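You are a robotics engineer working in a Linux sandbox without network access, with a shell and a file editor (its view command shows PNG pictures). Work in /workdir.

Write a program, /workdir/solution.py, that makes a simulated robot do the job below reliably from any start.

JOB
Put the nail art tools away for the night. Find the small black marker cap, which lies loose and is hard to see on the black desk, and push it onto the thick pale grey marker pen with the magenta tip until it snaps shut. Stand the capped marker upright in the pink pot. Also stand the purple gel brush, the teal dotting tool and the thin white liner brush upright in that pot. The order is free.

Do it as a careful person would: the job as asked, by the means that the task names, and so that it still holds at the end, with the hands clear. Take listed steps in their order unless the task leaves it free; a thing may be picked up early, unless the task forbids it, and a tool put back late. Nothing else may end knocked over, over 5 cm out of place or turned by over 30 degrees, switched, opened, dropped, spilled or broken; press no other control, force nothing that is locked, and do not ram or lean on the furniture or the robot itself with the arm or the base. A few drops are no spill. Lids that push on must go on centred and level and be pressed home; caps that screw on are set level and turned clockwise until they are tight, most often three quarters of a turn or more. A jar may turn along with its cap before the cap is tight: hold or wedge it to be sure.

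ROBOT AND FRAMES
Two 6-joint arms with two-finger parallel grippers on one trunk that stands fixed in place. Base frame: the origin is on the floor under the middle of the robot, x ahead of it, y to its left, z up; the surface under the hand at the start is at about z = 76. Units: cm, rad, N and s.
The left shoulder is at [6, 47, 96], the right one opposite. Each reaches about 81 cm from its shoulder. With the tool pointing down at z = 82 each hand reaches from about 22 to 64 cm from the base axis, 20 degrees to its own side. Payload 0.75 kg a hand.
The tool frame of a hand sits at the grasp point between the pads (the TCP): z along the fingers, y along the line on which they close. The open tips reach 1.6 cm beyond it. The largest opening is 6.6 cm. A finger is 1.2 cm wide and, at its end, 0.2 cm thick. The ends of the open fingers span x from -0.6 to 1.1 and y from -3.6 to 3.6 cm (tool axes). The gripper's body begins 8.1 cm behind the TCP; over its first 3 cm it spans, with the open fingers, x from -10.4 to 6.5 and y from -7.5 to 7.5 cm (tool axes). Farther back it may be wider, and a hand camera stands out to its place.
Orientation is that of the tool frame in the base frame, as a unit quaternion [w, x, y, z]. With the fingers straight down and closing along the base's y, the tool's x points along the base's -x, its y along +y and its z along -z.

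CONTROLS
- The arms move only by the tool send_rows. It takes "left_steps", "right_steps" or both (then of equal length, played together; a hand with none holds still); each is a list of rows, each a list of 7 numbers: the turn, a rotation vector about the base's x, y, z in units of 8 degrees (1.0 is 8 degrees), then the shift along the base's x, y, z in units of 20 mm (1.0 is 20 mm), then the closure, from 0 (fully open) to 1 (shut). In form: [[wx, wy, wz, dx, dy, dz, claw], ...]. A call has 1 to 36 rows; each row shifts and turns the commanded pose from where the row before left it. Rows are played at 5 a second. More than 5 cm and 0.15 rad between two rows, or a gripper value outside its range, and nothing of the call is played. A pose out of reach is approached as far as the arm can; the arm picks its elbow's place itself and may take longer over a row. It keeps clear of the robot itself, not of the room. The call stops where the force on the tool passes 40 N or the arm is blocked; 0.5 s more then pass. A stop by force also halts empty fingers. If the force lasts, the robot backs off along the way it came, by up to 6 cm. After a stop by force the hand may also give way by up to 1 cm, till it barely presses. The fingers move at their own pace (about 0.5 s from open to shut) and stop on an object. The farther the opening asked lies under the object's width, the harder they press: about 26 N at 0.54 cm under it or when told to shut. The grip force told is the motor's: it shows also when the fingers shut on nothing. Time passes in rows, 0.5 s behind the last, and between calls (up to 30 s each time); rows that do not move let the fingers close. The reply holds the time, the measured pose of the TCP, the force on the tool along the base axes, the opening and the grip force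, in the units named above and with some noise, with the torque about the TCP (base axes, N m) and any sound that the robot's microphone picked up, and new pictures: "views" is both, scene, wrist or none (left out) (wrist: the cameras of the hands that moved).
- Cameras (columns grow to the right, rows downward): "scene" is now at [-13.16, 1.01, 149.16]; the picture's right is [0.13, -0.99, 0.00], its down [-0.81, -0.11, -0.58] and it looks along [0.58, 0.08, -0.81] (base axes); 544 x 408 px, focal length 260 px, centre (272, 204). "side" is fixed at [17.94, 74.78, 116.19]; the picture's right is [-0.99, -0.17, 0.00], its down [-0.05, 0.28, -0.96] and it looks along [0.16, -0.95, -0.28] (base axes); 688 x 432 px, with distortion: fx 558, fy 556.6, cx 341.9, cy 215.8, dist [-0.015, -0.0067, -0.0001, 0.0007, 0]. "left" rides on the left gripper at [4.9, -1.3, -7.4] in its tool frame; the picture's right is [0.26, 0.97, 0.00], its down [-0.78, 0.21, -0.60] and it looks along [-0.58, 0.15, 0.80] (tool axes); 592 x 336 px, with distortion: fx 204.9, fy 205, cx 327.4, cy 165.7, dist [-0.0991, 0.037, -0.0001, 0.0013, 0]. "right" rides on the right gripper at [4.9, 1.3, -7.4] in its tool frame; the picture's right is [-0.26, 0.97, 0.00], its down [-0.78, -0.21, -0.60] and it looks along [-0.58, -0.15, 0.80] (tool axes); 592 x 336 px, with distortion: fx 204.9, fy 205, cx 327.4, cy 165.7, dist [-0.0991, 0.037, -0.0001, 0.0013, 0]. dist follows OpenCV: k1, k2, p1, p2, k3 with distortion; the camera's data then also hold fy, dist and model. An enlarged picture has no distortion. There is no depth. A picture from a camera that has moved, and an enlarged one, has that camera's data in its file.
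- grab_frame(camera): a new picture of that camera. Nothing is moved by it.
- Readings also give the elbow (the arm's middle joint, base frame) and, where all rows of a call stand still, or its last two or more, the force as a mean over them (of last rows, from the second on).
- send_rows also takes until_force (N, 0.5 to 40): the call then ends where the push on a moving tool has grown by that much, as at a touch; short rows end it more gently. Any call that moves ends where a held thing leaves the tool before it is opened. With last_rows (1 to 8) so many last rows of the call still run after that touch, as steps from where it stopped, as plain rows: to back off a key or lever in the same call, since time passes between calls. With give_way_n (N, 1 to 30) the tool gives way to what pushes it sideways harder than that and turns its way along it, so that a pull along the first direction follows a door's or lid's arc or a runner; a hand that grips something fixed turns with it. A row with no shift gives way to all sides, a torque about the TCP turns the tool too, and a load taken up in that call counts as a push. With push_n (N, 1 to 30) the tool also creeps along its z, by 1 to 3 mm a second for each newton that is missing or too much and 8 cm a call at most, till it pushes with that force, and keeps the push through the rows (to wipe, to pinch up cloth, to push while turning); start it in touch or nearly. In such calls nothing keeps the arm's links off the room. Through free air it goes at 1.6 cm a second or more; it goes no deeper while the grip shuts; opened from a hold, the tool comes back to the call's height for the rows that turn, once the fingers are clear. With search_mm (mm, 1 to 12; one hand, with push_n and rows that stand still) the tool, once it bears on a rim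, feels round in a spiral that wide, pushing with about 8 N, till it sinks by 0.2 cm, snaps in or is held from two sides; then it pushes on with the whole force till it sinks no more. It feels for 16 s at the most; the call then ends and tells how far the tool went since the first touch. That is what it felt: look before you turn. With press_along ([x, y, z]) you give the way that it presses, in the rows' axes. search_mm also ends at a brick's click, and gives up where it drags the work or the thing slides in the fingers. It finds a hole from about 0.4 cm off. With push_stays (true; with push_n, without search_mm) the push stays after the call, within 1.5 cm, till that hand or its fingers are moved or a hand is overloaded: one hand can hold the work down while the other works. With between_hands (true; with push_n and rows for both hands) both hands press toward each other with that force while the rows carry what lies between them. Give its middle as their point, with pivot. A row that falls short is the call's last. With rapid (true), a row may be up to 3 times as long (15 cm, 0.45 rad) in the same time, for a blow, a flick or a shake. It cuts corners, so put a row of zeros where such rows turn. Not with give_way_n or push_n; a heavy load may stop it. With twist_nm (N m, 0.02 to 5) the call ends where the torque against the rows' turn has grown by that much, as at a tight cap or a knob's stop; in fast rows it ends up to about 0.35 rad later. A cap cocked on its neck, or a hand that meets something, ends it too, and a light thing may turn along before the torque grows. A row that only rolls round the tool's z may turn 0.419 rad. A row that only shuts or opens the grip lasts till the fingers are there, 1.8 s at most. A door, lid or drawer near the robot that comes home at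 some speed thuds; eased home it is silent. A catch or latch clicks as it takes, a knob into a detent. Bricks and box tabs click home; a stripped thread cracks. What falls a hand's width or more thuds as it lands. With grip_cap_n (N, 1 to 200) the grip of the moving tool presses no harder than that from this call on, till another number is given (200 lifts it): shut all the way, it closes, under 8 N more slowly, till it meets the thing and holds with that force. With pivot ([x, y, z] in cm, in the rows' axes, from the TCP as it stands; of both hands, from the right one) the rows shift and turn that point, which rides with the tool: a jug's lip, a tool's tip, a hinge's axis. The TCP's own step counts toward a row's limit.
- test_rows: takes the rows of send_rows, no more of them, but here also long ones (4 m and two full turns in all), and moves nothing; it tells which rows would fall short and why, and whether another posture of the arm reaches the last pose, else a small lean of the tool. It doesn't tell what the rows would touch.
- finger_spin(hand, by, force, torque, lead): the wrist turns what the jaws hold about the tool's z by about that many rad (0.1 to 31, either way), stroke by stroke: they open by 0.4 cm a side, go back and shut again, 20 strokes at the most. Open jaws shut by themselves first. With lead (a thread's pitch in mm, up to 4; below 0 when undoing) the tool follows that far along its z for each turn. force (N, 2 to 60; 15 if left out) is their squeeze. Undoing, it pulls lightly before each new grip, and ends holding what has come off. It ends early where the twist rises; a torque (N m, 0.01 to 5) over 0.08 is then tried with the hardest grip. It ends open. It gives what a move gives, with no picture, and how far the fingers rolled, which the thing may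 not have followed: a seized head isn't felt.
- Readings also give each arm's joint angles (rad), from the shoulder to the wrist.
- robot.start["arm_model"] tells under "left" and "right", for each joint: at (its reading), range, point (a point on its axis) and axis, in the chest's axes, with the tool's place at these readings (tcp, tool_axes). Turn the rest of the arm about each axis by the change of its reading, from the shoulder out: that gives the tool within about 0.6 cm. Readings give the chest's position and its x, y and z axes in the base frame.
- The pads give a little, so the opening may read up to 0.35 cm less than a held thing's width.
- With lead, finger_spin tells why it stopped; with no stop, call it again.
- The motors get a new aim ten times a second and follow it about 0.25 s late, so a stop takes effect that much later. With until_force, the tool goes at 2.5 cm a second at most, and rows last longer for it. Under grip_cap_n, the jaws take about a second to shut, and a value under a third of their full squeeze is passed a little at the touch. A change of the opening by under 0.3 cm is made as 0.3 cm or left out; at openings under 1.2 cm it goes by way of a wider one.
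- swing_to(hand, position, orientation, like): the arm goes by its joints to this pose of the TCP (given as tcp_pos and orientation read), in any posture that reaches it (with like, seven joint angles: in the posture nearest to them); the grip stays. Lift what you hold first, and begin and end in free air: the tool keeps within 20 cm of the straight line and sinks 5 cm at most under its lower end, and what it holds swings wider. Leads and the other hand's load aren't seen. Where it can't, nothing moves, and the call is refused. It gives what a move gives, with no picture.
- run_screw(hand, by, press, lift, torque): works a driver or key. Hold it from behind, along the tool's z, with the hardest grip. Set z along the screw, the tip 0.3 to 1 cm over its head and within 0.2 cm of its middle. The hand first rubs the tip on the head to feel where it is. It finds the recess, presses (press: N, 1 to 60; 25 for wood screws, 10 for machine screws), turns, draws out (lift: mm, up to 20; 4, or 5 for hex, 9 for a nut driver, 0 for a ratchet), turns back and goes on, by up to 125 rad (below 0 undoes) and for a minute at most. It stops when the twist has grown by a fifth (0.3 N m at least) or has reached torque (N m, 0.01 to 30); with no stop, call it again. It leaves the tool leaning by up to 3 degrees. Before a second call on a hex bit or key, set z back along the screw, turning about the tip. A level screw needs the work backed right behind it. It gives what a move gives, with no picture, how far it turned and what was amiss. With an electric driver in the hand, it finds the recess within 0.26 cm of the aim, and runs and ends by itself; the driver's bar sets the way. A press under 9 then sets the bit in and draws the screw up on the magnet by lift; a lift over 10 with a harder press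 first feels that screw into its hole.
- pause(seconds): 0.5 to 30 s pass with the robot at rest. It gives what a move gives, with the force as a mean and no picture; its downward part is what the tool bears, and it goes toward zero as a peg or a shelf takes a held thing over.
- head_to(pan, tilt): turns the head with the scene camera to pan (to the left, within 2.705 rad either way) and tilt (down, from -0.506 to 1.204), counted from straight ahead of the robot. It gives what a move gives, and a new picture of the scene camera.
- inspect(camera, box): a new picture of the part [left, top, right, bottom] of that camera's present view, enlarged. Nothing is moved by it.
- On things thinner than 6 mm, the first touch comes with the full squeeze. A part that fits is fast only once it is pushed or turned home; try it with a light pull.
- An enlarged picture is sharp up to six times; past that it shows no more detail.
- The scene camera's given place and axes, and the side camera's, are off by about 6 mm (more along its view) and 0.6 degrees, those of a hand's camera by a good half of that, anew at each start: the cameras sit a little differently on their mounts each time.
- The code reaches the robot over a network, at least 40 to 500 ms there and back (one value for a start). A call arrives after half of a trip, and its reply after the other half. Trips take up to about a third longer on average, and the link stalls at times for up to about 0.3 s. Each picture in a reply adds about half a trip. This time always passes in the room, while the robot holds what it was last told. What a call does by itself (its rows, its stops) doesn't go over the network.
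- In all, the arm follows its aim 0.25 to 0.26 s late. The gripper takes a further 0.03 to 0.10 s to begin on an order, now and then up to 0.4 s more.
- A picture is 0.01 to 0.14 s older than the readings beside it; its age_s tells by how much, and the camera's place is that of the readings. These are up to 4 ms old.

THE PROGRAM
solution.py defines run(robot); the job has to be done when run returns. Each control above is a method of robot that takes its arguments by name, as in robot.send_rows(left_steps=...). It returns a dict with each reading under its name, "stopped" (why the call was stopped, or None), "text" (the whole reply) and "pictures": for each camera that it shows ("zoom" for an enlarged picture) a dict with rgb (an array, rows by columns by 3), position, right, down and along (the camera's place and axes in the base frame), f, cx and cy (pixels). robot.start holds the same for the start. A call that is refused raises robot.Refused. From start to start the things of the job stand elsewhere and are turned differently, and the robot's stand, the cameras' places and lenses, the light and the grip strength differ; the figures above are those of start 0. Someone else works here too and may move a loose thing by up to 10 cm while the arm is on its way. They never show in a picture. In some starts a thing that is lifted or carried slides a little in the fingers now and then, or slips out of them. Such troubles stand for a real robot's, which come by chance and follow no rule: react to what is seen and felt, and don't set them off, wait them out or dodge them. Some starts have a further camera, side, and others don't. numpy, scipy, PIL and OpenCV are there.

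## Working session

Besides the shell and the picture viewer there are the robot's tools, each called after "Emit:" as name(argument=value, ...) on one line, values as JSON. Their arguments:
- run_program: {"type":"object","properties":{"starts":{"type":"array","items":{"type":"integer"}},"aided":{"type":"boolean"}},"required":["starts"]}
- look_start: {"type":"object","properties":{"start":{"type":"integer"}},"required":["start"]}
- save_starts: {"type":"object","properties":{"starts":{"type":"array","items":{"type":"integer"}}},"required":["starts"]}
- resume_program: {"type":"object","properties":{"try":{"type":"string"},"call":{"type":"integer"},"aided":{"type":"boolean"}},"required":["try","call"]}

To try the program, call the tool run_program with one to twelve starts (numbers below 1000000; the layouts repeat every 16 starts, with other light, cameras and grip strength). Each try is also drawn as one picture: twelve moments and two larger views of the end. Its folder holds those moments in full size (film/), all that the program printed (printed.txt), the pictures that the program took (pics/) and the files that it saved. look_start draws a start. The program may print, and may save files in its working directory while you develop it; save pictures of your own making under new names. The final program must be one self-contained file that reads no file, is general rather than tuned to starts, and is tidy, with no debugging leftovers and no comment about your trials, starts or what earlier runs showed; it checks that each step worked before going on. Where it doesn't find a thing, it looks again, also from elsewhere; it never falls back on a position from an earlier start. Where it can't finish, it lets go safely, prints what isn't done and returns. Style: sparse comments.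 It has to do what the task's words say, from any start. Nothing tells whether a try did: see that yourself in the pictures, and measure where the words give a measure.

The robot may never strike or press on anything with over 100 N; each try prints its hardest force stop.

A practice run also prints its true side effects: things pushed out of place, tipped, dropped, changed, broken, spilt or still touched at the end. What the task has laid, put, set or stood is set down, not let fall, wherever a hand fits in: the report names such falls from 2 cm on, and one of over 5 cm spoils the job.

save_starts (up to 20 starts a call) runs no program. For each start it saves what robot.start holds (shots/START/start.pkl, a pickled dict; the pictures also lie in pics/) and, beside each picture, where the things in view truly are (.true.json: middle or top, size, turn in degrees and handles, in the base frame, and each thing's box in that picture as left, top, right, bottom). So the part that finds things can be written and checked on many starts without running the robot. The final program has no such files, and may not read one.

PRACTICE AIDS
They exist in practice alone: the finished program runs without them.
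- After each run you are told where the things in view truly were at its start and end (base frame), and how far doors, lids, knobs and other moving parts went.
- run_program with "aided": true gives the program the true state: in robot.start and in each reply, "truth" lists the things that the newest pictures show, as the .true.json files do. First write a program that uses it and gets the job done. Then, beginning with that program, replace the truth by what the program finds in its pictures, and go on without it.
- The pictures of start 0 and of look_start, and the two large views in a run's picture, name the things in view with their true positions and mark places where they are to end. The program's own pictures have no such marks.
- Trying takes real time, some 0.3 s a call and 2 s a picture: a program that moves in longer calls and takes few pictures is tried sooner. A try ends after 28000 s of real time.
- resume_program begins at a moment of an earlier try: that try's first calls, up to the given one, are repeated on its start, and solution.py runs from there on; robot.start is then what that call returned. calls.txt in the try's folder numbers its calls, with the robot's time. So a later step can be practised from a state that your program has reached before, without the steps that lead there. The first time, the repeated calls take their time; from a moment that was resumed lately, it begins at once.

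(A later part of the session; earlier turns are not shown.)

```bash
cd /workdir && ls && wc -l dev/*.py && cat dev/p1_core.py dev/p3_arm.py
```

```text
__pycache__
build.sh
dev
mont.py
pics
runs
shots
solution.py
start0
v
    95 dev/base0.py
    95 dev/debug.py
     4 dev/ed.py
    25 dev/exp2.py
    24 dev/exp3.py
    56 dev/exp4.py
    20 dev/fitm.py
   112 dev/mock.py
    26 dev/mock0.py
    81 dev/p1_core.py
   461 dev/p2_vision.py
   209 dev/p3_arm.py
    48 dev/p4_cal.py
   179 dev/p5_rig.py
   159 dev/p6_find.py
   391 dev/p7_job.py
    65 dev/pnp.py
    16 dev/probe.py
    50 dev/t_cal.py
    24 dev/t_cap.py
    29 dev/t_detect.py
  2169 total
"""Cap the marker and stand it, with the three thin nail art tools, in the pink pot.

Lengths are in cm, angles in rad, poses are (position, rotation matrix) in the base frame.
"""
import contextlib
import functools
import itertools

import cv2
import numpy as np
from scipy import ndimage
from scipy.optimize import least_squares
from scipy.spatial.transform import Rotation

DESK = 76.0
STAND_EDGE, STAND_TOP = 18.3, 84.5
DESK_AREA = ((20.0, 64.0), (-42.0, 42.0))
X, Y, Z = np.eye(3)
SIDES = ('left', 'right')


class Trouble(Exception):
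    """A step did not work out."""


# ---------------------------------------------------------------- geometry

def norm(v):
    return np.linalg.norm(v, axis=-1)


def unit(v):
    v = np.asarray(v, float)
    return v / np.maximum(norm(v), 1e-9)[..., None]


def dot(a, b):
    return (a * b).sum(-1)


def turn(vector):
    return Rotation.from_rotvec(vector).as_matrix()


def turn_between(a, b):
    return Rotation.from_matrix(b @ a.T).as_rotvec()


def about_z(a):
    c, s = np.cos(a), np.sin(a)
    return np.array([[c, -s, 0], [s, c, 0], [0, 0, 1.0]])


def about_y(a):
    c, s = np.cos(a), np.sin(a)
    return np.array([[c, 0, s], [0, 1.0, 0], [-s, 0, c]])


def heading(a):
    return np.stack([np.cos(a), np.sin(a), np.zeros_like(a, float)], -1)


def bearing(v):
    return np.arctan2(v[..., 1], v[..., 0])


def frame(z, x):
    """Rotation with the given z axis and its x axis as near to x as can be."""
    z = unit(z)
    y = unit(np.cross(z, x))
    return np.stack([np.cross(y, z), y, z], 1)


def grid(*axes):
    return np.stack(np.meshgrid(*axes, indexing='ij'), -1).reshape(-1, len(axes))


def span(low, high, step):
    return np.linspace(low, high, max(2, int(round((high - low) / step)) + 1))


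# ---------------------------------------------------------------- the robot's geometry and its errors

def camera_pose(picture):
    axes = np.stack([picture['right'], picture['down'], picture['along']], 1)
    return np.array(picture['position'], float), Rotation.from_matrix(axes).as_matrix()


def read_pose(reply, side):
    w, x, y, z = reply[side + '_orientation']
    return np.array(reply[side + '_tcp_pos'], float), Rotation.from_quat([x, y, z, w]).as_matrix()


class Head:
    """The scene camera, kept still. Its error is a shift and a turn in its own axes."""

    name, SPREAD = 'scene', np.array([0.5, 0.5, 0.8, 0.01, 0.01, 0.01])

    def __init__(self, picture):
        self.lens, self.balance = picture, white_balance(picture['rgb'])
        self.error, self.doubt = np.zeros(len(self.SPREAD)), 0.3
        self.q = camera_pose(picture)

    def reading(self, picture):
        return camera_pose(picture)

    def placed(self, reading):
        position, axes = reading
        return position + axes @ self.error[:3], axes @ turn(self.error[3:])


class Lag:
    """How far each joint's command has to lead it: by a sag, and by a dead band along its way."""

    BAND = np.array([3.5, 18, 5.5, 1, 3, 2.5]) * 1e-3
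    NOISE = np.array([2, 2.5, 3.5, 5, 5, 5]) * 1e-3

    def __init__(self):
        self.mean = np.c_[np.zeros(6), self.BAND]
        self.cov = np.array([np.diag([0.02, 0.2 * band]) ** 2 for band in self.BAND])

    def lead(self, way):
        return self.mean[:, 0] + way * self.mean[:, 1]

    def learn(self, lead, moved, way):
        """A Kalman filter step for the joints that stand at an edge of their band."""
        self.cov[:, 0, 0] += (0.0015 + 0.04 * norm(moved)) ** 2
        edge = np.where(way, way, np.sign(moved) * (abs(moved) > 0.002))
        for k in np.flatnonzero(edge):
            row = np.array([1, edge[k]])
            gain = self.cov[k] @ row / (row @ self.cov[k] @ row + self.NOISE[k] ** 2)
            self.mean[k] += gain * (lead[k] - row @ self.mean[k])
            self.cov[k] -= np.outer(gain, row @ self.cov[k])
        self.mean[:, 1] = np.clip(self.mean[:, 1], 0.4 * self.BAND, 1.8 * self.BAND)


class Arm:
    """An arm with its gripper and camera. Its error holds the joints' offsets, a shift and a lean of the
    shoulder, and a shift and a turn of the camera's mount."""

    UPPER, FORE, HAND, BEND = 30.585, 30.0, 19.97, 0.19595
    SPREAD = np.array([0.04] * 6 + [0.6] * 3 + [0.006] * 2 + [0.3] * 3 + [0.006] * 3)
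    LOW = np.array([-0.8, -1.5, 0.8, -2.7, 0.33, -2.93])
    HIGH = np.array([2.2, 1.12, 2.8, 2.7, 2.1, 2.93])

    def __init__(self, name, start):
        self.name, self.mirror = name, -1 if name == 'left' else 1
        self.shoulder = np.array([6.0, -47.0 * self.mirror, 96.0])
        self.error, self.doubt = np.zeros(len(self.SPREAD)), 0.6
        self.lens = start['pictures'][name]
        self.balance = white_balance(self.lens['rgb'])
        (position, rotation), (eye, axes) = read_pose(start, name), camera_pose(self.lens)
        self.mount = rotation.T @ (eye - position), rotation.T @ axes
        self.read(start)
        self.aim, self.lag, self.claw = self.q, Lag(), 0.0
        self.load = self.hold = None
        inward = heading(1.15 * self.mirror)
        self.home = self.inverse(np.array([31, -33 * self.mirror, 101]), frame(0.25 * inward - Z, -inward))

    def read(self, reply):
        self.q = self.inverse(*read_pose(reply, self.name))
        self.opening = reply[self.name + '_gripper_width']
        self.force = np.array(reply[self.name + '_contact_force'])

    def chain(self, q):
        """Elbow, wrist and tool rotation for joint angles."""
        waist = about_z(self.mirror * q[0])
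        elbow = self.shoulder + waist @ about_y(q[1] + self.BEND)[:, 2] * self.UPPER
        forearm = waist @ about_y(q[1] + q[2])
        rotation = forearm @ about_z(self.mirror * q[3]) @ about_y(q[4]) @ about_z(self.mirror * q[5])
        return elbow, elbow + forearm[:, 2] * self.FORE, rotation

    def forward(self, q):
        _, wrist, rotation = self.chain(q)
        return wrist + rotation[:, 2] * self.HAND, rotation

    def inverse(self, position, rotation):
        wrist = position - rotation[:, 2] * self.HAND - self.shoulder
        cosine = (wrist @ wrist - self.UPPER ** 2 - self.FORE ** 2) / (2 * self.UPPER * self.FORE)
        bend = np.arccos(np.clip(cosine, -1, 1))
        lift = np.arctan2(norm(wrist[:2]), wrist[2]) - np.arctan2(self.FORE * np.sin(bend), self.UPPER + self.FORE * cosine)
        m = (about_z(bearing(wrist)) @ about_y(lift + bend)).T @ rotation
        return np.array([self.mirror * bearing(wrist), lift - self.BEND, bend + self.BEND, self.mirror * bearing(m[:, 2]),
                         np.arccos(np.clip(m[2, 2], -1, 1)), self.mirror * np.arctan2(m[2, 1], -m[2, 0])])

    def lean(self):
        x, y = self.error[9:11]
        return about_y(y) @ np.roll(about_y(x), -1, (0, 1))

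    def pose(self, q=None):
        """Where the tool truly is at these joint readings, or now."""
        position, rotation = self.forward((self.q if q is None else q) + self.error[:6])
        lean = self.lean()
        return self.shoulder + self.error[6:9] + lean @ (position - self.shoulder), lean @ rotation

    def joints(self, pose):
        """The joint readings at which the tool truly is at this pose."""
        back = self.lean().T
        return self.inverse(self.shoulder + back @ (pose[0] - self.shoulder - self.error[6:9]), back @ pose[1]) - self.error[:6]

    def strain(self, q):
        """A cost that grows towards the ends of the joints' useful ranges and is infinite beyond them."""
        slack = np.minimum(q - self.LOW, self.HIGH - q)
        return np.exp(-slack / [0.15, 0.15, 0.25, 0.15, 0.15, 0.15]).sum() if slack.min() > 0 else np.inf

    def reading(self, picture):
        eye, axes = camera_pose(picture)
        rotation = axes @ self.mount[1].T
        return self.inverse(eye - rotation @ self.mount[0], rotation)

    def placed(self, q):
        position, rotation = self.pose(q)
        return position + rotation @ (self.mount[0] + self.error[11:14]), rotation @ turn(self.error[14:17]) @ self.mount[1]

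    def parts(self, pose=None, opening=None):
        position, rotation = pose or self.pose()
        return position + hand_shape(round(self.opening if opening is None else opening, 1)) @ rotation.T

    def forearm(self):
        """The corners of a box around the forearm."""
        elbow, wrist, _ = self.chain(self.q + self.error[:6])
        return elbow + grid((-3.5, 3.5), (-3.5, 3.5), (-3, self.FORE + 3)) @ frame(wrist - elbow, Z).T

    def beads(self, pose=None, opening=None):
        """Spheres over the hand and along the forearm."""
        pose = pose or self.pose()
        parts = self.parts(pose, opening)
        shares = grid(*[span(0, 1, 0.25)] * 3)[:, None]
        weights = np.prod(np.where(grid([0, 1], [0, 1], [0, 1]), shares, 1 - shares), 2)
        points = np.concatenate([parts[:10].reshape(-1, 3), (weights @ parts[10:]).reshape(-1, 3)])
        forearm = np.linspace(*self.chain(self.joints(pose))[:2], 12)
        return np.r_[np.c_[points, np.full(len(points), 0.2)], np.c_[forearm, np.full(12, 4.5)]]

    def carried(self, pose=None):
        """The pose of the load for a pose of the tool."""
        position, rotation = pose or self.pose()
        return position + rotation @ self.hold[0], rotation @ self.hold[1]

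    def note_hold(self):
        self.hold = hold_of(self.pose(), self.load.pose)


def hold_of(tool, thing):
    """A thing's pose in the tool frame."""
    return (thing[0] - tool[0]) @ tool[1], thing[1] @ tool[1]


def tool_pose(hold, thing, pointing):
    """The tool's pose that puts a held thing at a pose, turned about its axis so that the fingers point some way."""
    across = Z if abs(hold[1][2]) < 0.85 else -X
    rotation = frame(thing[1], pointing) @ frame(hold[1], across).T
    return thing[0] - rotation @ hold[0], rotation


def shifted(pose, shift):
    return pose[0] + shift, pose[1]


def raised(pose, height):
    return shifted(pose, Z * height)


def backed(pose, distance):
    return shifted(pose, -distance * pose[1][:, 2])


def headroom(points):
    """Least distance from the desk, the things along its back and sides, and the robot's stand."""
    x, y, z = points.T
    floor = DESK + np.clip((x - 53) * 0.5, 0, 2) + np.clip((x - 62) * 4, 0, 30) + np.clip((abs(y) - 38) * 1.5, 0, 13)
    return np.minimum(z - floor, np.maximum(x - STAND_EDGE, z - STAND_TOP)).min()


def bead_gap(a, b):
    return (norm(a[:, None, :3] - b[:, :3]) - a[:, 3:] - b[:, 3]).min()


def hand_gap(pose, opening, beads):
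    """Least distance from a hand to the spheres, or of its body to the room."""
    shape = hand_shape(round(opening, 1))
    local = (beads[:, :3] - pose[0]) @ pose[1]
    near = norm(local + 8 * Z) < 20
    outside = np.maximum(np.maximum(shape.min(1) - local[near, None], local[near, None] - shape.max(1)), 0)
    return min((norm(outside) - beads[near, 3:]).min(initial=6), headroom(pose[0] + shape[10:].reshape(-1, 3) @ pose[1].T))


def crowding(gap, least=0.25):
    return 3 * np.exp(-gap / 0.7) if gap > least else np.inf
```

```bash
cd /workdir && cat dev/p5_rig.py dev/debug.py
```

```text
# ---------------------------------------------------------------- moving and looking

def row_poses(arm, aims, pace):
    """Tool poses along a line through joint space, as far apart as rows at this pace allow."""
    fine = np.concatenate([np.linspace(a, b, int(abs(b - a).max() / 0.008) + 2)[1:] for a, b in zip(aims, aims[1:])])
    kept, before = [arm.forward(aims[0])], None
    last = aims[0]
    for q in fine:
        pose = arm.forward(q)
        cosine = (np.trace(pose[1] @ kept[-1][1].T) - 1) / 2
        if before and (norm(pose[0] - kept[-1][0]) > pace or cosine < np.cos(0.13) or abs(q - last).max() > 0.2):
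            kept.append(before)
            last = q
        before = pose
    return kept + [before]


class Rig:
    """The robot and what is known of the things on the desk."""

    STILL = np.array([1.5, 1.5, 2, 4, 4, 8]) * 1e-3

    def __init__(self, robot):
        self.robot = robot
        self.arms = [Arm(side, robot.start) for side in SIDES]
        self.head, self.heard = None, ''
        self.things = make_things()
        self.marker, self.cap, self.pot = (self.things[name] for name in ('marker', 'cap', 'pot'))
        self.rods = [thing for thing in self.things.values() if thing.is_rod]

    def other(self, arm):
        return self.arms[arm is self.arms[0]]

    def call(self, control, **arguments):
        reply = getattr(self.robot, control)(**arguments)
        self.heard += ''.join(line for line in reply['text'].splitlines() if line.startswith('heard'))
        for arm in self.arms if control != 'inspect' else ():
            arm.read(reply)
        return reply

    def command(self, arm, aims, pace=3.0, rest=1):
        """Move an arm's commanded pose through joint angles; tell why it was stopped, if it was."""
        poses = row_poses(arm, [arm.aim, *aims], pace)
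        rows = [np.r_[turn_between(a[1], b[1]) / np.radians(8), (b[0] - a[0]) / 2, arm.claw].tolist()
                for a, b in zip(poses, poses[1:])] + [[0.0] * 6 + [arm.claw]] * rest
        for first in range(0, len(rows), 36):
            stopped = self.call('send_rows', **{arm.name + '_steps': rows[first:first + 36]})['stopped']
            if stopped:
                break
        arm.aim, arm.lag = (arm.q, Lag()) if stopped else (aims[-1], arm.lag)
        self.check_loads()
        return stopped

    def check_loads(self):
        for arm in self.arms:
            if arm.load:
                thing = arm.load
                thing.pose = arm.carried()
                if arm.opening < 0.25:
                    arm.load, thing.state = None, 'lost'
                    raise Trouble(f'the {thing.name} slipped out')

    def drive(self, arm, path, **options):
        """Send an arm along joint readings, each with the lead that sag and friction take up."""
        start, last, way, aims = arm.q, arm.q, np.zeros(6), []
        for q in path:
            moves = abs(q - last) > self.STILL
            way, last = np.where(moves, np.sign(q - last), way), np.where(moves, q, last)
            aims.append(q + arm.lag.lead(way))
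        if self.command(arm, aims, **options):
            raise Trouble(f'the {arm.name} hand was stopped')
        arm.lag.learn(arm.aim - arm.q, arm.q - start, way)

    def settle(self, arm, pose, tolerance):
        """Correct an arm until its tool is within a tolerance of a pose, or as near as its joints allow."""
        target = arm.joints(pose)
        for tries_left in range(7, -1, -1):
            position, rotation = arm.pose()
            miss = max(norm(position - pose[0]), 5 * norm(turn_between(rotation, pose[1])))
            if miss < tolerance or miss > 4 or not tries_left or (abs(target - arm.q) < self.STILL).all():
                break
            self.drive(arm, [target])
        if miss > tolerance + 0.4:
            raise Trouble(f'the {arm.name} hand is held up')

    def line(self, arm, pose):
        """Joint readings along the straight way to a pose."""
        position, rotation = arm.pose()
        swing = turn_between(rotation, pose[1])
        count = int(norm(pose[0] - position) / 1.5 + norm(swing) / 0.1) + 1
        path = [arm.joints((position + (pose[0] - position) * t, turn(swing * t) @ rotation))
                for t in np.arange(1, count + 1) / count]
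        if abs(np.diff([arm.q] + path, axis=0)).max() > 0.6:
            raise Trouble(f'the {arm.name} hand cannot go straight there')
        return path

    def slide(self, arm, pose, tolerance=None, pace=1.2):
        self.drive(arm, self.line(arm, pose), pace=pace)
        if tolerance:
            self.settle(arm, pose, tolerance)

    def obstacles(self, arm=None, skip=()):
        """Spheres over the things that lie or stand about, and over the other arm and its load."""
        beads = [thing.beads() for thing in self.things.values() if thing.state in ('loose', 'potted') and thing not in skip]
        if arm:
            other = self.other(arm)
            beads += [other.beads()] + ([other.load.beads()] if other.load and other.load not in skip else [])
        return np.concatenate(beads + [[[0, 0, 0, 1.0]]])

    def room(self, arm, q, beads):
        """Least clearance of a hand, its forearm and its load at these joint readings."""
        pose = arm.pose(q)
        forearm = np.c_[np.linspace(*arm.chain(q)[:2], 4)[2:], [4.5, 4.5]]
        gaps = [hand_gap(pose, arm.opening, beads), bead_gap(forearm, beads), arm.parts(pose)[:2, :, 2].min() - DESK]
        if arm.load:
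            load = arm.load.beads(arm.carried(pose))
            gaps += [bead_gap(load, beads), headroom(load[:, :3])]
        return min(gaps)

    def route(self, arm, target):
        """Joint readings that lead to a target with room to spare, higher up where the direct way has none."""
        beads = self.obstacles(arm)
        first, last = self.room(arm, arm.q, beads), self.room(arm, target, beads)
        (start, _), (end, _) = poses = arm.pose(), arm.pose(target)
        ways = [[]]
        for rise, inward in itertools.product((5, 10, 16), (0, 7)):
            lifted = [shifted(pose, Z * max(min(start[2], end[2]) + rise - pose[0][2], 1)
                              + unit((arm.shoulder - pose[0]) * [1, 1, 0]) * inward) for pose in poses]
            corners = [q for q in map(arm.joints, lifted) if np.isfinite(arm.strain(q))]
            ways += [corners, corners[:1] + [arm.home] + corners[1:]]
        best = -np.inf, None
        for way in sorted(ways, key=lambda way: any(q is arm.home for q in way)):
            corners = [arm.q] + way + [target]
            spare = np.inf
            for q in np.concatenate([np.linspace(a, b, int(abs(b - a).max() / 0.09) + 3)[1:] for a, b in zip(corners, corners[1:])]):
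                position = arm.pose(q)[0]
                needed = min(3, first - 0.3 + 0.2 * abs(q - arm.q).max() / 0.09, last - 0.3 + 0.25 * norm(position - end))
                spare = min(spare, self.room(arm, q, beads) - needed)
                if spare < best[0]:
                    break
            best = max(best, (spare, corners[1:]), key=lambda item: item[0])
            if spare > 0:
                break
        if best[0] < -1.5:
            raise Trouble(f'the {arm.name} hand has no free way')
        return best[1]

    def travel(self, arm, pose, tolerance=0.5):
        self.drive(arm, self.route(arm, arm.joints(pose)))
        self.settle(arm, pose, tolerance)

    def park(self, arm):
        if abs(arm.q - arm.home).max() > 0.15:
            self.drive(arm, self.route(arm, arm.home))

    def grip(self, arm, opening):
        arm.claw = float(np.clip(1 - opening / FULL_OPENING, 0, 1))
        self.command(arm, [arm.q + arm.lag.lead(0)], rest=4)

    def look(self, camera, points, margin):
        """An enlarged picture of the points and a margin around them."""
        eye, axes = camera.placed(camera.q)
        local = (np.atleast_2d(points) - eye) @ axes
        depth, lens = np.maximum(local[:, 2:], 2), camera.lens
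        rays = local[:, :2] / depth
        square, (k1, k2) = np.minimum(dot(rays, rays), 3)[:, None], lens.get('dist', (0, 0))[:2]
        pixels = [lens['cx'], lens['cy']] + lens['f'] * rays * (1 + k1 * square + k2 * square ** 2)
        full, pad = np.array(lens['rgb'].shape[1::-1]), margin * lens['f'] / depth
        low, high = np.clip((pixels - pad).min(0), 0, full), np.clip((pixels + pad).max(0), 0, full)
        size = full * max(((high - low) / full).max(), 1 / 6)
        corner = np.clip((low + high - size) / 2, 0, full - size)
        return self.picture(camera, np.r_[corner, corner + size])

    def picture(self, camera, box):
        picture = self.call('inspect', camera=camera.name, box=[int(v) for v in box])['pictures']['zoom']
        blocks = np.concatenate([arm.parts()[:10] if arm is camera else [*arm.parts(), arm.forearm()] for arm in self.arms])
        return View(picture, camera, blocks, self.pot if self.pot.state == 'loose' else None)




# ================= development only
import pickle, time, traceback, os
np.set_printoptions(precision=2, suppress=True, linewidth=200)
NAMES = {'marker': 'marker pen', 'cap': 'marker cap', 'pot': 'brush pot'}
LOG, TRUTH, OUT, REC = [], {}, open('dev.txt', 'w'), open('calls.pkl', 'wb')
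def say(*a):
    print(*a, file=OUT, flush=True)
def slim(r):
    r = dict(r)
    r['pictures'] = {k: dict(p, rgb=cv2.imencode('.png', p['rgb'])[1]) for k, p in r.get('pictures', {}).items()}
    return r
class Spy:
    def __init__(s, robot):
        s.r, s.start, s.n, s.t, s.Refused = robot, robot.start, 0, 0, robot.Refused
        for t in robot.start.get('truth', []): TRUTH[t['name']] = t
        pickle.dump(('start', {}, slim(robot.start)), REC)
    def __getattr__(s, name):
        def f(**k):
            r = getattr(s.r, name)(**k); s.n += 1; s.t = r.get('time', s.t)
            pickle.dump((name, k, slim(r)), REC); REC.flush()
            for t in r.get('truth', []): TRUTH[t['name']] = t
            if r.get('stopped'): say('  STOP', s.n, r['stopped'])
            for l in r.get('text', '').split('\n'):
                if 'sound' in l.lower() or 'hear' in l.lower(): say('  SOUND', s.n, l)
            if s.n > 1500: raise SystemExit('too many calls')
            return r
        return f
def wrap(cls, name, after):
    f = getattr(cls, name)
    def g(self, *a, **k):
        n0 = self.robot.n; t0 = time.process_time()
        try: r = f(self, *a, **k)
        except Trouble as e:
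            say(f'[{n0}-{self.robot.n}] {name} TROUBLE {e}'); raise
        text = after(self, r, *a, **k)
        if text is not None: say(f'[{n0}-{self.robot.n}] t{self.robot.t:.0f} c{time.process_time() - t0:.0f} {name}', text)
        return r
    setattr(cls, name, g)
def off(th):
    t = TRUTH.get(NAMES.get(th.name, th.name))
    return f"{th.name} {th.at(th.length / 2)} ax {th.axis}" + (f" d {th.at(th.length / 2) - t['centre']} tilt {t.get('tilt')}" if t else '')
def miss(arm, pose):
    p, R = arm.pose(); return f'{arm.name[0]} dp {p - pose[0]} dr {norm(turn_between(R, pose[1])):.3f} F {arm.force.round().astype(int)}'
wrap(Rig, 'settle', lambda s, r, arm, pose, tol: f'tol {tol} ' + miss(arm, pose))
wrap(Rig, 'grip', lambda s, r, arm, o: f'{arm.name} {o} -> {arm.opening}' if o == 0 else None)
wrap(Scout, 'locate', lambda s, r, th, *a, **k: f'{r} {SCORE[0]} ' + (off(th) if r else th.name))
wrap(Scout, 'locate_in_pot', lambda s, r, th, views: [[draw(v, th, th.pose) for v in views if r], f'{r} {SCORE[0]} ' + (off(th) + f' butt {(th.base - s.pot.base)[:2]} lean {np.degrees(np.arccos(th.axis[2])):.0f}' if r else th.name)][1])
wrap(Scout, 'calibrate', lambda s, r: '\n'.join([''] + [f'{a.name} {np.degrees(a.error[:6])} {a.error[6:9]} {a.error[11:14]}' for a in s.arms] + [off(t) for t in s.rods if t.base is not None]))
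wrap(Scout, 'find_cap', lambda s, r: off(s.cap))
wrap(Job, 'take', lambda s, r, arm, th, g: f'{arm.name} {off(th)} grasp {np.array(g.args[1:])} hold {arm.hold[0]} {arm.hold[1]}')
wrap(Job, 'check_hold', lambda s, r, arm, *a: f'{r:.2f} {off(arm.load)} hold {arm.hold[0]} {arm.hold[1]}')
wrap(Job, 'plan_capping', lambda s, r: f'{len(r)} ' + (f'cost {r[0][0]:.1f} {r[0][1].name} foot {r[0][3]} point {r[0][4]} pick {np.array(r[0][5].args[1:])}' if r else ''))
wrap(Job, 'sight_seat', lambda s, r, arm: f'{r[0] - s.marker.at(s.marker.body)} {off(s.cap)}')
wrap(Job, 'press', lambda s, r, arm, home: f'{r} {miss(arm, home)} w {arm.opening}')
wrap(Job, 'neck_shows', lambda s, r: f'{r}')
wrap(Job, 'put_down', lambda s, r, arm: arm.name)
wrap(Job, 'let_go', lambda s, r, arm, st: f'{arm.name} {st}')
wrap(Job, 'slots', lambda s, r, arm, rod, hold: f'{arm.name} {len(r)} ' + (f'cost {r[0][0]:.1f} point {r[0][1][1][:, 2]} axis {r[0][1][1] @ hold[1]}' if r else ''))
_command = Rig.command
def command(s, arm, aims, pace=3.0, rest=1):
    try: return _command(s, arm, aims, pace, rest)
    finally:
        if pace == .2: say('   push', s.robot.n, arm.pose()[0], arm.force, arm.opening, 'holder', s.other(arm).pose()[0])
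Rig.command = command
SCORE = [None]
def scored(f):
    def g(thing, *a, **k):
        r = f(thing, *a, **k); SCORE[0] = np.array([x[0] for x in r[:2]])
        if thing.name == 'cap' and len(a) > 3: say('   cap spots', *[f'{x[0]:.2f}@{x[1][0][:2].round(1)}{"L" * int(x[1][1][2] < .7)}' for x in r[:8]])
        return r
    return g
spot, spot_in_pot = scored(spot), scored(spot_in_pot)
_fit = fit
def fit(thing, views, family, start, spread, *a, **k):
    x, share = _fit(thing, views, family, start, spread, *a, **k)
    if len(x) != 5 or len(views) > 1:
        if share < .6 or len(x) == 5: say(f'    fit {thing.name} share {share:.2f} x {x if len(x) == 5 else x - start}', *[(v.drift * 1e3).round() for v in k.get('drifting', ())])
        if len(x) != 5 or not np.any(start):
            for v in views[:3]: draw(v, thing, family(x))
    return x, share
def draw(v, thing, pose):
    im = (255 * (np.clip(v.rgb, 0, 255) / 255) ** .6).astype(np.uint8)[..., ::-1].copy(); e = Edges(v, thing, pose, .1)
    s, o, _ = outline(v, thing, pose)
    for p in v.project(pose[0] + np.outer(s, pose[1]) + o): cv2.circle(im, tuple(np.clip(p, -9, 999).astype(int).tolist()), 1, (0, 0, 255))
    for p, m in zip(e.pixels, e.misfit(pose)): cv2.circle(im, tuple(p.astype(int).tolist()), 1, (0, 255, 0) if abs(m) < 2.5 else (255, 128, 0))
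    LOG.append(0); cv2.imwrite(f'fit_{SPY.n:03d}_{len(LOG):03d}_{thing.name[:3]}_{v.camera.name}.jpg', im)
_run = run
def run(robot):
    global SPY
    SPY = Spy(robot)
    try: _run(SPY)
    except Exception: say(traceback.format_exc()); print('EXCEPTION')
    say('calls', SPY.n, 'time', SPY.t, 'cpu', time.process_time())
```

```bash
cd /workdir && cat dev/p7_job.py
```

```text
# ---------------------------------------------------------------- taking and putting down

def pinch(thing, along, rotation, gap=0.0):
    """The tool's pose with the fingertips around a place on a thing and a gap above the desk."""
    position = thing.at(along) - rotation @ (FINGERTIP - 0.25 * Z)
    return position + Z * (gap - tip_height((position, rotation), 2 * thing.radius)), rotation


def tip_height(pose, opening):
    return (pose[0] + hand_shape(round(opening, 1))[:2] @ pose[1].T)[..., 2].min() - DESK


def side_grasp(thing, along, lean, tilt):
    """Across a lying thing, the fingers leaning towards its base and tilted about its axis."""
    down = turn(thing.axis * tilt) @ (-Z * np.cos(lean) - thing.axis * np.sin(lean))
    return pinch(thing, along, frame(down, thing.axis))


def top_grasp(thing, azimuth, lean):
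    """Over a standing thing, the fingers leaning along an azimuth."""
    down = heading(azimuth) * np.sin(lean) - Z * np.cos(lean)
    return pinch(thing, 0.45, frame(down, -heading(azimuth)), 0.1)


def ranked(options):
    return sorted((option for option in options if np.isfinite(option[0])), key=lambda option: option[0])


def best(options, trouble):
    """What follows the cost in the cheapest option."""
    options = ranked(options)
    if not options:
        raise Trouble(trouble)
    return options[0][1:]


def pose_cost(arm, poses, opening, beads, least=0.25):
    cost = max(arm.strain(arm.joints(pose)) for pose in poses)
    return cost + crowding(min(hand_gap(pose, opening, beads) for pose in poses), least) if np.isfinite(cost) else cost


AZIMUTHS = np.arange(36) * np.pi / 18
MAKESHIFT = 30
HOVER = 8.5


class Handler(Scout):
    """Takes things from the desk and puts them back."""

    def grasps(self, arm, thing):
        """Ways for a hand to take a thing, as (cost, function that gives the pose), the best first.

        Those that cost MAKESHIFT or more are only good for moving it to a better place.
        """
        if thing.axis[2] > 0.7:
            ways = [(2 * (lean - 0.2) ** 2, top_grasp, azimuth, lean) for azimuth in AZIMUTHS[::2] for lean in (0.1, 0.25, 0.4, 0.55)]
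        else:
            along, lean = {'marker': (8.2, 0.44), 'cap': (0.5, 0.8)}.get(thing.name, (9.2, 0.38))
            ways = [(8 * tilt ** 2 + 4 * less, side_grasp, along, lean - less, tilt)
                    for less, tilt in grid((0, 0.08, 0.16), span(-0.3, 0.3, 0.05))]
            ways += [(MAKESHIFT + 2 * tilt ** 2 + lean ** 2, side_grasp, along, lean, tilt) for along, lean, tilt
                     in grid((6, 3, 9) if thing.is_rod else [0.5], (0, -0.45, 0.45), span(-0.5, 0.5, 0.25))]
        beads, opening = self.obstacles(skip=[thing]), 2 * thing.radius + 1.4
        ways = [(cost, functools.partial(way, thing, *numbers)) for cost, way, *numbers in ways]
        return ranked((cost + pose_cost(arm, [raised(way(), d) for d in (0, 2.5, 5, 8)], opening, beads, 0), way) for cost, way in ways)

    def take(self, arm, thing, grasp):
        """Pick a thing up from the desk, looking at it twice on the way down."""
        planned, ends = thing.at(thing.body / 2), np.array([0, thing.length])
        self.grip(arm, FULL_OPENING)
        self.travel(arm, raised(grasp(), 8))
        if not self.locate(thing, [self.look(arm, thing.at(ends), 2.5)], planned, 3) or norm(thing.at(thing.body / 2) - planned) > 2:
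            thing.state = 'lost'
            raise Trouble(f'the {thing.name} is not where it was')
        self.grip(arm, 2 * thing.radius + 1.4)
        self.slide(arm, raised(grasp(), 1.6 if thing.is_rod else 2.6), 0.25)
        if not measure(thing, [self.look(arm, thing.at(ends), 1.0)], 0.2):
            thing.state = 'lost'
            raise Trouble(f'the {thing.name} is not under the hand')
        self.slide(arm, grasp(), 0.15, pace=0.6)
        self.grip(arm, 0)
        if arm.opening < 2 * thing.radius - 0.45:
            thing.state = 'lost'
            raise Trouble(f'the fingers missed the {thing.name}')
        base, axis = hold_of(arm.pose(), thing.pose)
        arm.load, arm.hold, thing.state = thing, (base * [1, 0, 1], unit(axis * [1, 0, 1])), 'held'
        self.slide(arm, raised(arm.pose(), 4))

    def onlookers(self, arm, points):
        """Pictures of what a hand is doing, from the other hand and the head."""
        return [self.look(camera, points, 3.5) for camera in (self.other(arm), self.head)]

    def check_hold(self, arm, onlookers=None):
        """Measure how a rod sits in the fingers; tell how far an end of it has shifted."""
        rod, (position, rotation), ends = arm.load, arm.pose(), np.array([0, arm.load.length])
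        before = rod.at(ends)
        onlookers = onlookers or self.onlookers(arm, before)
        views = [self.look(arm, before, 2.5)] + onlookers
        base, axis = arm.hold
        along, across = (FINGERTIP - base) @ axis, np.cross(Y, axis)

        def family(x):
            turned = unit(axis + across * x[..., 3:4] + Y * x[..., 4:5])
            middle = base + axis * (along + x[..., :1]) + across * x[..., 1:2] + Y * x[..., 2:3]
            return position + (middle - turned * along) @ rotation.T, turned @ rotation.T

        spread = np.array([0.5, 0.2, 0.1, 0.1, 0.03])
        trials = grid(span(-2.4, 2.4, 0.4), (-0.4, 0, 0.4), [0], span(-0.6, 0.6, 0.04), [0])
        slid = search(rod, views, family, trials, spread / 2, keep=1)[0][1]
        refine = functools.partial(fit, rod, views, family, spread=spread, reaches=(0.5, 0.25, 0.12, 0.07), drifting=onlookers)
        rival = refine(slid)[1]
        x, share = refine(np.zeros(5))
        if rival > share + 0.05:
            x, share = refine(slid)
        if share > 0.4:
            rod.pose = family(x)
            arm.note_hold()
        return norm(rod.at(ends) - before).max()

    def let_go(self, arm, state):
        thing, arm.load = arm.load, None
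        thing.state = state
        self.grip(arm, 2 * thing.radius + 1.0)
        self.slide(arm, backed(arm.pose(), 6), pace=0.8)

    def put_down(self, arm):
        """Set a hand's load down on a free part of the desk that both hands reach."""
        thing, beads, options = arm.load, self.obstacles(arm), []
        if thing.is_rod:
            self.check_hold(arm)
        for place in grid(span(32, 46, 3.5), span(-12, 12, 4)):
            rests = [(abs(swing) + (not thing.is_rod), thing.lying(np.r_[place, np.pi + swing]), -Z) for swing in (0, -0.5, 0.5)]
            rests += [(0, thing.standing(place), heading(azimuth)) for azimuth in AZIMUTHS[::3] if not thing.is_rod]
            for cost, rest, pointing in rests:
                pose = tool_pose(arm.hold, rest, pointing)
                pose = raised(pose, max(0.05 - tip_height(pose, arm.opening), 0))
                cost += 0.01 * norm(place - [39, 0]) ** 2 + 5 * crowding(bead_gap(thing.beads(rest), beads) - 0.5)
                options.append((cost + pose_cost(arm, [pose, raised(pose, 4), backed(pose, 6)], 2.4, beads), pose))
        pose, = best(options, f'there is no room to put the {thing.name} down')
        self.travel(arm, raised(pose, 4))
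        self.slide(arm, pose, 0.25, pace=0.8)
        self.let_go(arm, 'loose')

    def withdraw(self, arm):
        """Move a hand straight away from what it was working at."""
        pose = arm.pose()
        if arm.load:
            over_pot = norm((arm.load.base - self.pot.base)[:2]) < self.pot.radius + 1
            rise = max(DESK + (self.pot.length + 1.5 if over_pot else 3) - arm.load.base[2], 2.5 * (arm.load is self.cap))
            away = raised(pose, rise)
        else:
            away = backed(pose, np.clip(5 - self.room(arm, arm.q, self.obstacles(arm)), 0, 5))
        if norm(away[0] - pose[0]) > 1 and away[0][2] > pose[0][2] and np.isfinite(arm.strain(arm.joints(away))):
            self.slide(arm, away)

    def clear_hands(self):
        """Empty both hands and park them."""
        for arm in sorted(self.arms, key=lambda arm: (arm.load is not None, arm.load is not self.cap)):
            self.withdraw(arm)
            if arm.load:
                self.put_down(arm)
            self.park(arm)
            if arm.claw:
                self.grip(arm, FULL_OPENING)

    def bring_nearer(self, thing):
        """Move a thing to where there is more room to work on it."""
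        options = [(cost, arm, grasp) for arm in self.arms for cost, grasp in self.grasps(arm, thing)[:1]]
        arm, grasp = best(options, f'the {thing.name} cannot be reached')
        self.take(arm, thing, grasp)
        raise Trouble(f'the {thing.name} has to be moved first')


# ---------------------------------------------------------------- the job

class Job(Handler):
    """Caps the marker and stands the tools in the pot."""

    TRIES = 6
    HARDEST_PUSH = 35

    def stands(self, arm, hold):
        """Places where a hand can stand the marker on the desk, as (cost, foot, pointing), the best first."""
        beads, options = self.obstacles(skip=[self.marker]), []
        for foot in grid(span(30, 46, 4), span(-16, 16, 4), [DESK]):
            cost = crowding(bead_gap(self.marker.beads((foot, Z)), beads) - 1.5) + 0.03 * abs(foot[0] - 40)
            for pointing in heading(AZIMUTHS) if np.isfinite(cost) else ():
                pose = tool_pose(hold, (foot, Z), pointing)
                options.append((cost + pose_cost(arm, [pose, raised(pose, 4)], 1.2, beads), foot, pointing))
        return ranked(options)

    def presses(self, arm, hold, seat, beads):
        """Ways for a hand to have the cap home on the marker, as (cost, pointing), the best first."""
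        poses = [(tool_pose(hold, seat, pointing), pointing) for pointing in heading(AZIMUTHS)]
        return ranked((pose_cost(arm, [shifted(pose, seat[1] * d) for d in (0, 5)], 2.4, beads), pointing) for pose, pointing in poses)

    def plan_capping(self):
        """Plans of which hand takes the marker, how, where it stands it, and how the other hand takes the cap."""
        plans, things = [], self.obstacles(skip=[self.marker, self.cap])
        for holder in self.arms:
            presser = self.other(holder)
            picks = [pick for pick in self.grasps(presser, self.cap)[:6] if pick[0] < MAKESHIFT]
            for grasp_cost, grasp in self.grasps(holder, self.marker)[:1] if picks else ():
                hold = hold_of(grasp(), self.marker.pose)
                grasp_cost += min([5] + [slot[0] / 2 for slot in self.slots(holder, self.marker, hold)[:1]])
                for stand_cost, foot, pointing in self.stands(holder, hold)[:40] if grasp_cost < MAKESHIFT else ():
                    beads = np.r_[things, holder.beads(tool_pose(hold, (foot, Z), pointing), 1.2), self.marker.beads((foot, Z))[:12]]
                    for pick_cost, pick in picks:
                        press = self.presses(presser, hold_of(pick(), self.cap.pose), (foot + Z * self.marker.body, Z), beads)
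                        cost = pose_cost(presser, [raised(pick(), d) for d in (0, 4, 8)], 4, beads, 1) + press[0][0] if press else np.inf
                        plans.append((grasp_cost + stand_cost + pick_cost + cost, holder, grasp, foot, pointing, pick))
        return ranked(plans)

    def stand_marker(self, arm, foot, pointing):
        self.travel(arm, tool_pose(arm.hold, (foot + Z * 3, Z), pointing))
        self.check_hold(arm)
        for _ in range(3):
            pose = tool_pose(arm.hold, (foot - Z * 0.05, Z), pointing)
            if not np.isfinite(pose_cost(arm, [pose], arm.opening, self.obstacles(arm), 0)):
                break
            self.slide(arm, raised(pose, 0.8), 0.3)
            self.slide(arm, pose, 0.2, pace=0.4)
            if self.check_hold(arm) < 0.4:
                return
        raise Trouble('the marker does not stand straight')

    def sight_seat(self, arm):
        """Where the cap has to go, as the camera of the hand that holds it sees the marker."""
        marker = self.marker

        def family(x):
            return marker.base + x, marker.axis

        view = self.look(arm, marker.at(np.array([7, 13])), 1.2)
        shift, share = fit(marker, [view], family, np.zeros(3), [0.15, 0.15, 0.08])
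        return marker.at(marker.body) + shift * (share > 0.4), marker.axis

    def press(self, arm, home):
        """Push the cap down onto the marker, harder and harder, until it snaps; tell whether it did."""
        axis, self.heard = self.marker.axis, ''
        self.slide(arm, shifted(home, axis * 0.9), pace=0.4)
        for _ in range(25):
            miss = arm.pose()[0] - home[0]
            if 'snap' in self.heard or arm.force @ axis > self.HARDEST_PUSH or miss @ axis < -0.8:
                break
            position, rotation = arm.forward(arm.aim)
            step = -0.3 * axis - 0.5 * (miss - axis * (miss @ axis))
            if self.command(arm, [arm.inverse(position + step, rotation)], pace=0.2, rest=2):
                break
        self.drive(arm, [arm.q])
        return 'snap' in self.heard

    def neck_shows(self):
        """Whether either hand's camera sees the magenta neck of the marker."""
        points = self.marker.at(self.marker.body + span(-0.6, 1.8, 0.1))
        views = [self.look(arm, points, 1.2) for arm in self.arms]
        return any(((view.value('magenta', points) > 0.5) & view.shows(points)).sum() > 2 for view in views)

    def cap_marker(self):
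        """Stand the marker on the desk with one hand and press the cap on with the other. It stays in the first."""
        marker, cap = self.marker, self.cap
        self.find(cap)
        plans = self.plan_capping()
        if not plans:
            self.bring_nearer(max(marker, cap, key=lambda thing: norm(thing.at(thing.body / 2) - [39, 0, DESK])))
        _, holder, grasp, foot, pointing, pick = plans[0]
        presser = self.other(holder)
        self.park(presser)
        self.take(holder, marker, grasp)
        self.stand_marker(holder, foot, pointing)
        self.take(presser, cap, pick)
        seat = marker.at(marker.body), marker.axis
        pointing, = best(self.presses(presser, presser.hold, seat, self.obstacles(presser, [marker])), 'the cap cannot be brought to the marker')
        self.travel(presser, shifted(tool_pose(presser.hold, seat, pointing), marker.axis * 5))
        self.slide(presser, shifted(tool_pose(presser.hold, seat, pointing), marker.axis * 2.6), 0.2)
        home = tool_pose(presser.hold, self.sight_seat(presser), pointing)
        self.slide(presser, shifted(home, marker.axis * 2.1), 0.1)
        snapped = self.press(presser, home)
        if not snapped:
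            self.grip(presser, 2.4)
            self.slide(presser, shifted(home, marker.axis * 0.6), 0.15)
            self.grip(presser, 0)
            snapped = self.press(presser, home)
        if not snapped and self.neck_shows():
            raise Trouble('the cap did not snap on')
        bare = marker.tip, marker.length
        marker.tip, marker.length = 'black', marker.body + cap.length
        self.let_go(presser, 'on')
        if self.neck_shows():
            cap.state, (marker.tip, marker.length) = 'lost', bare
            raise Trouble('the cap is not on the marker')
        self.park(presser)
        return holder

    def slots(self, arm, rod, hold):
        """Ways for a hand to stand a rod in the pot, leaning towards the rim, as (cost, pose), the best first."""
        pot, options = self.pot, []
        potted = [other for other in self.rods if other.state == 'potted']
        beads = self.obstacles(skip=[rod, self.cap] + potted)
        company = np.concatenate([other.beads() for other in potted] + [[[0, 0, 0, 1.0]]])
        for outward in heading(AZIMUTHS[::2]):
            butt = pot.at(POT_FLOOR) + outward * 0.75
            axis = unit(pot.at(pot.length) + outward * (POT_MOUTH - rod.radius - 0.3) - butt)
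            own = rod.beads((butt, axis))
            cost = 0.6 * (3 - len(potted)) * (1 - outward[0]) + 2 * np.exp(-bead_gap(own[:8], company) / 0.4) + 3 * np.exp(-bead_gap(own[10:], company))
            for pointing in heading(AZIMUTHS):
                for rise in (0.1, 0.7, 1.4):
                    pose = tool_pose(hold, (butt + Z * rise, axis), pointing)
                    poses = [pose, raised(pose, 4), raised(pose, HOVER), backed(pose, 6)]
                    effort = pose_cost(arm, poses, 2 * rod.radius + 1.0, beads, 0.55)
                    if np.isfinite(effort):
                        gap = min(hand_gap(pose, 2 * rod.radius + 1.0, company) for pose in poses)
                        options.append((cost + effort + 3 * rise + 4 * np.exp(-gap / 0.6), pose))
                    if np.isfinite(effort) or not np.isfinite(arm.strain(arm.joints(pose))):
                        break
        return ranked(options)

    def fetch(self, rod):
        """Take a rod with the hand that can best stand it in the pot."""
        options = []
        for arm in self.arms:
            for cost, grasp in self.grasps(arm, rod)[:1]:
                options += [(cost + slot[0], arm, grasp) for slot in self.slots(arm, rod, hold_of(grasp(), rod.pose))[:1]]
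        if not options:
            self.bring_nearer(rod)
        arm, grasp = best(options, f'the {rod.name} cannot be reached')
        self.park(self.other(arm))
        self.take(arm, rod, grasp)
        return arm

    def stand_in_pot(self, arm):
        rod = arm.load
        self.withdraw(arm)
        for _ in range(4):
            pose, = best(self.slots(arm, rod, arm.hold), f'the {arm.name} hand cannot bring the {rod.name} to the pot')
            target, pointing = arm.carried(pose), pose[1][:, 2]
            self.travel(arm, raised(pose, HOVER))
            before, views = self.pot.base, self.onlookers(arm, [self.pot.base, rod.at(rod.length)])
            if max(self.check_hold(arm, views), self.follow_pot(views)) < 0.9:
                break
        pose = tool_pose(arm.hold, (target[0] + self.pot.base - before, target[1]), pointing)
        self.slide(arm, raised(pose, HOVER), 0.25)
        self.slide(arm, raised(pose, 1.0), 0.25)
        self.slide(arm, pose, 0.25, pace=0.5)
        if self.follow_pot([self.view_of_pot(camera) for camera in (self.other(arm), self.head)]) > 1.5:
            raise Trouble('the pot has moved')
        self.let_go(arm, 'potted')
        self.park(arm)
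        views = [self.view_of_pot(camera) for camera in (*self.arms, self.head)]
        for other in self.rods:
            if other.state == 'potted' and not self.locate_in_pot(other, views):
                other.state = 'lost'

    def put_away(self, rod):
        self.find(rod)
        if rod.state != 'potted':
            self.stand_in_pot(self.cap_marker() if rod.tip == 'magenta' else self.fetch(rod))

    def work(self):
        tries = dict.fromkeys(self.rods, 0)
        for _ in range(self.TRIES * len(self.rods)):
            waiting = [rod for rod in self.rods if rod.state != 'potted' and tries[rod] < self.TRIES]
            if not waiting:
                break
            rod = min(waiting, key=lambda rod: tries[rod] // 3)
            tries[rod] += 1
            try:
                if not self.calibrated:
                    self.calibrate()
                self.clear_hands()
                self.take_stock()
                self.put_away(rod)
            except (Trouble, self.robot.Refused) as trouble:
                print(f'Setback: {trouble}.')

    def finish(self):
        """Let go of everything, move the hands clear and say what is left to do."""
        for _ in range(3):
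            with contextlib.suppress(Trouble, self.robot.Refused):
                self.clear_hands()
        left = ['cap the marker'] * (self.cap.state != 'on')
        left += [f'stand the {rod.name} in the pot' for rod in self.rods if rod.state != 'potted']
        print('Not done: ' + ', '.join(left) + '.' if left else 'The marker is capped and all four tools stand in the pot.')


def run(robot):
    job = Job(robot)
    try:
        job.work()
    finally:
        job.finish()
```

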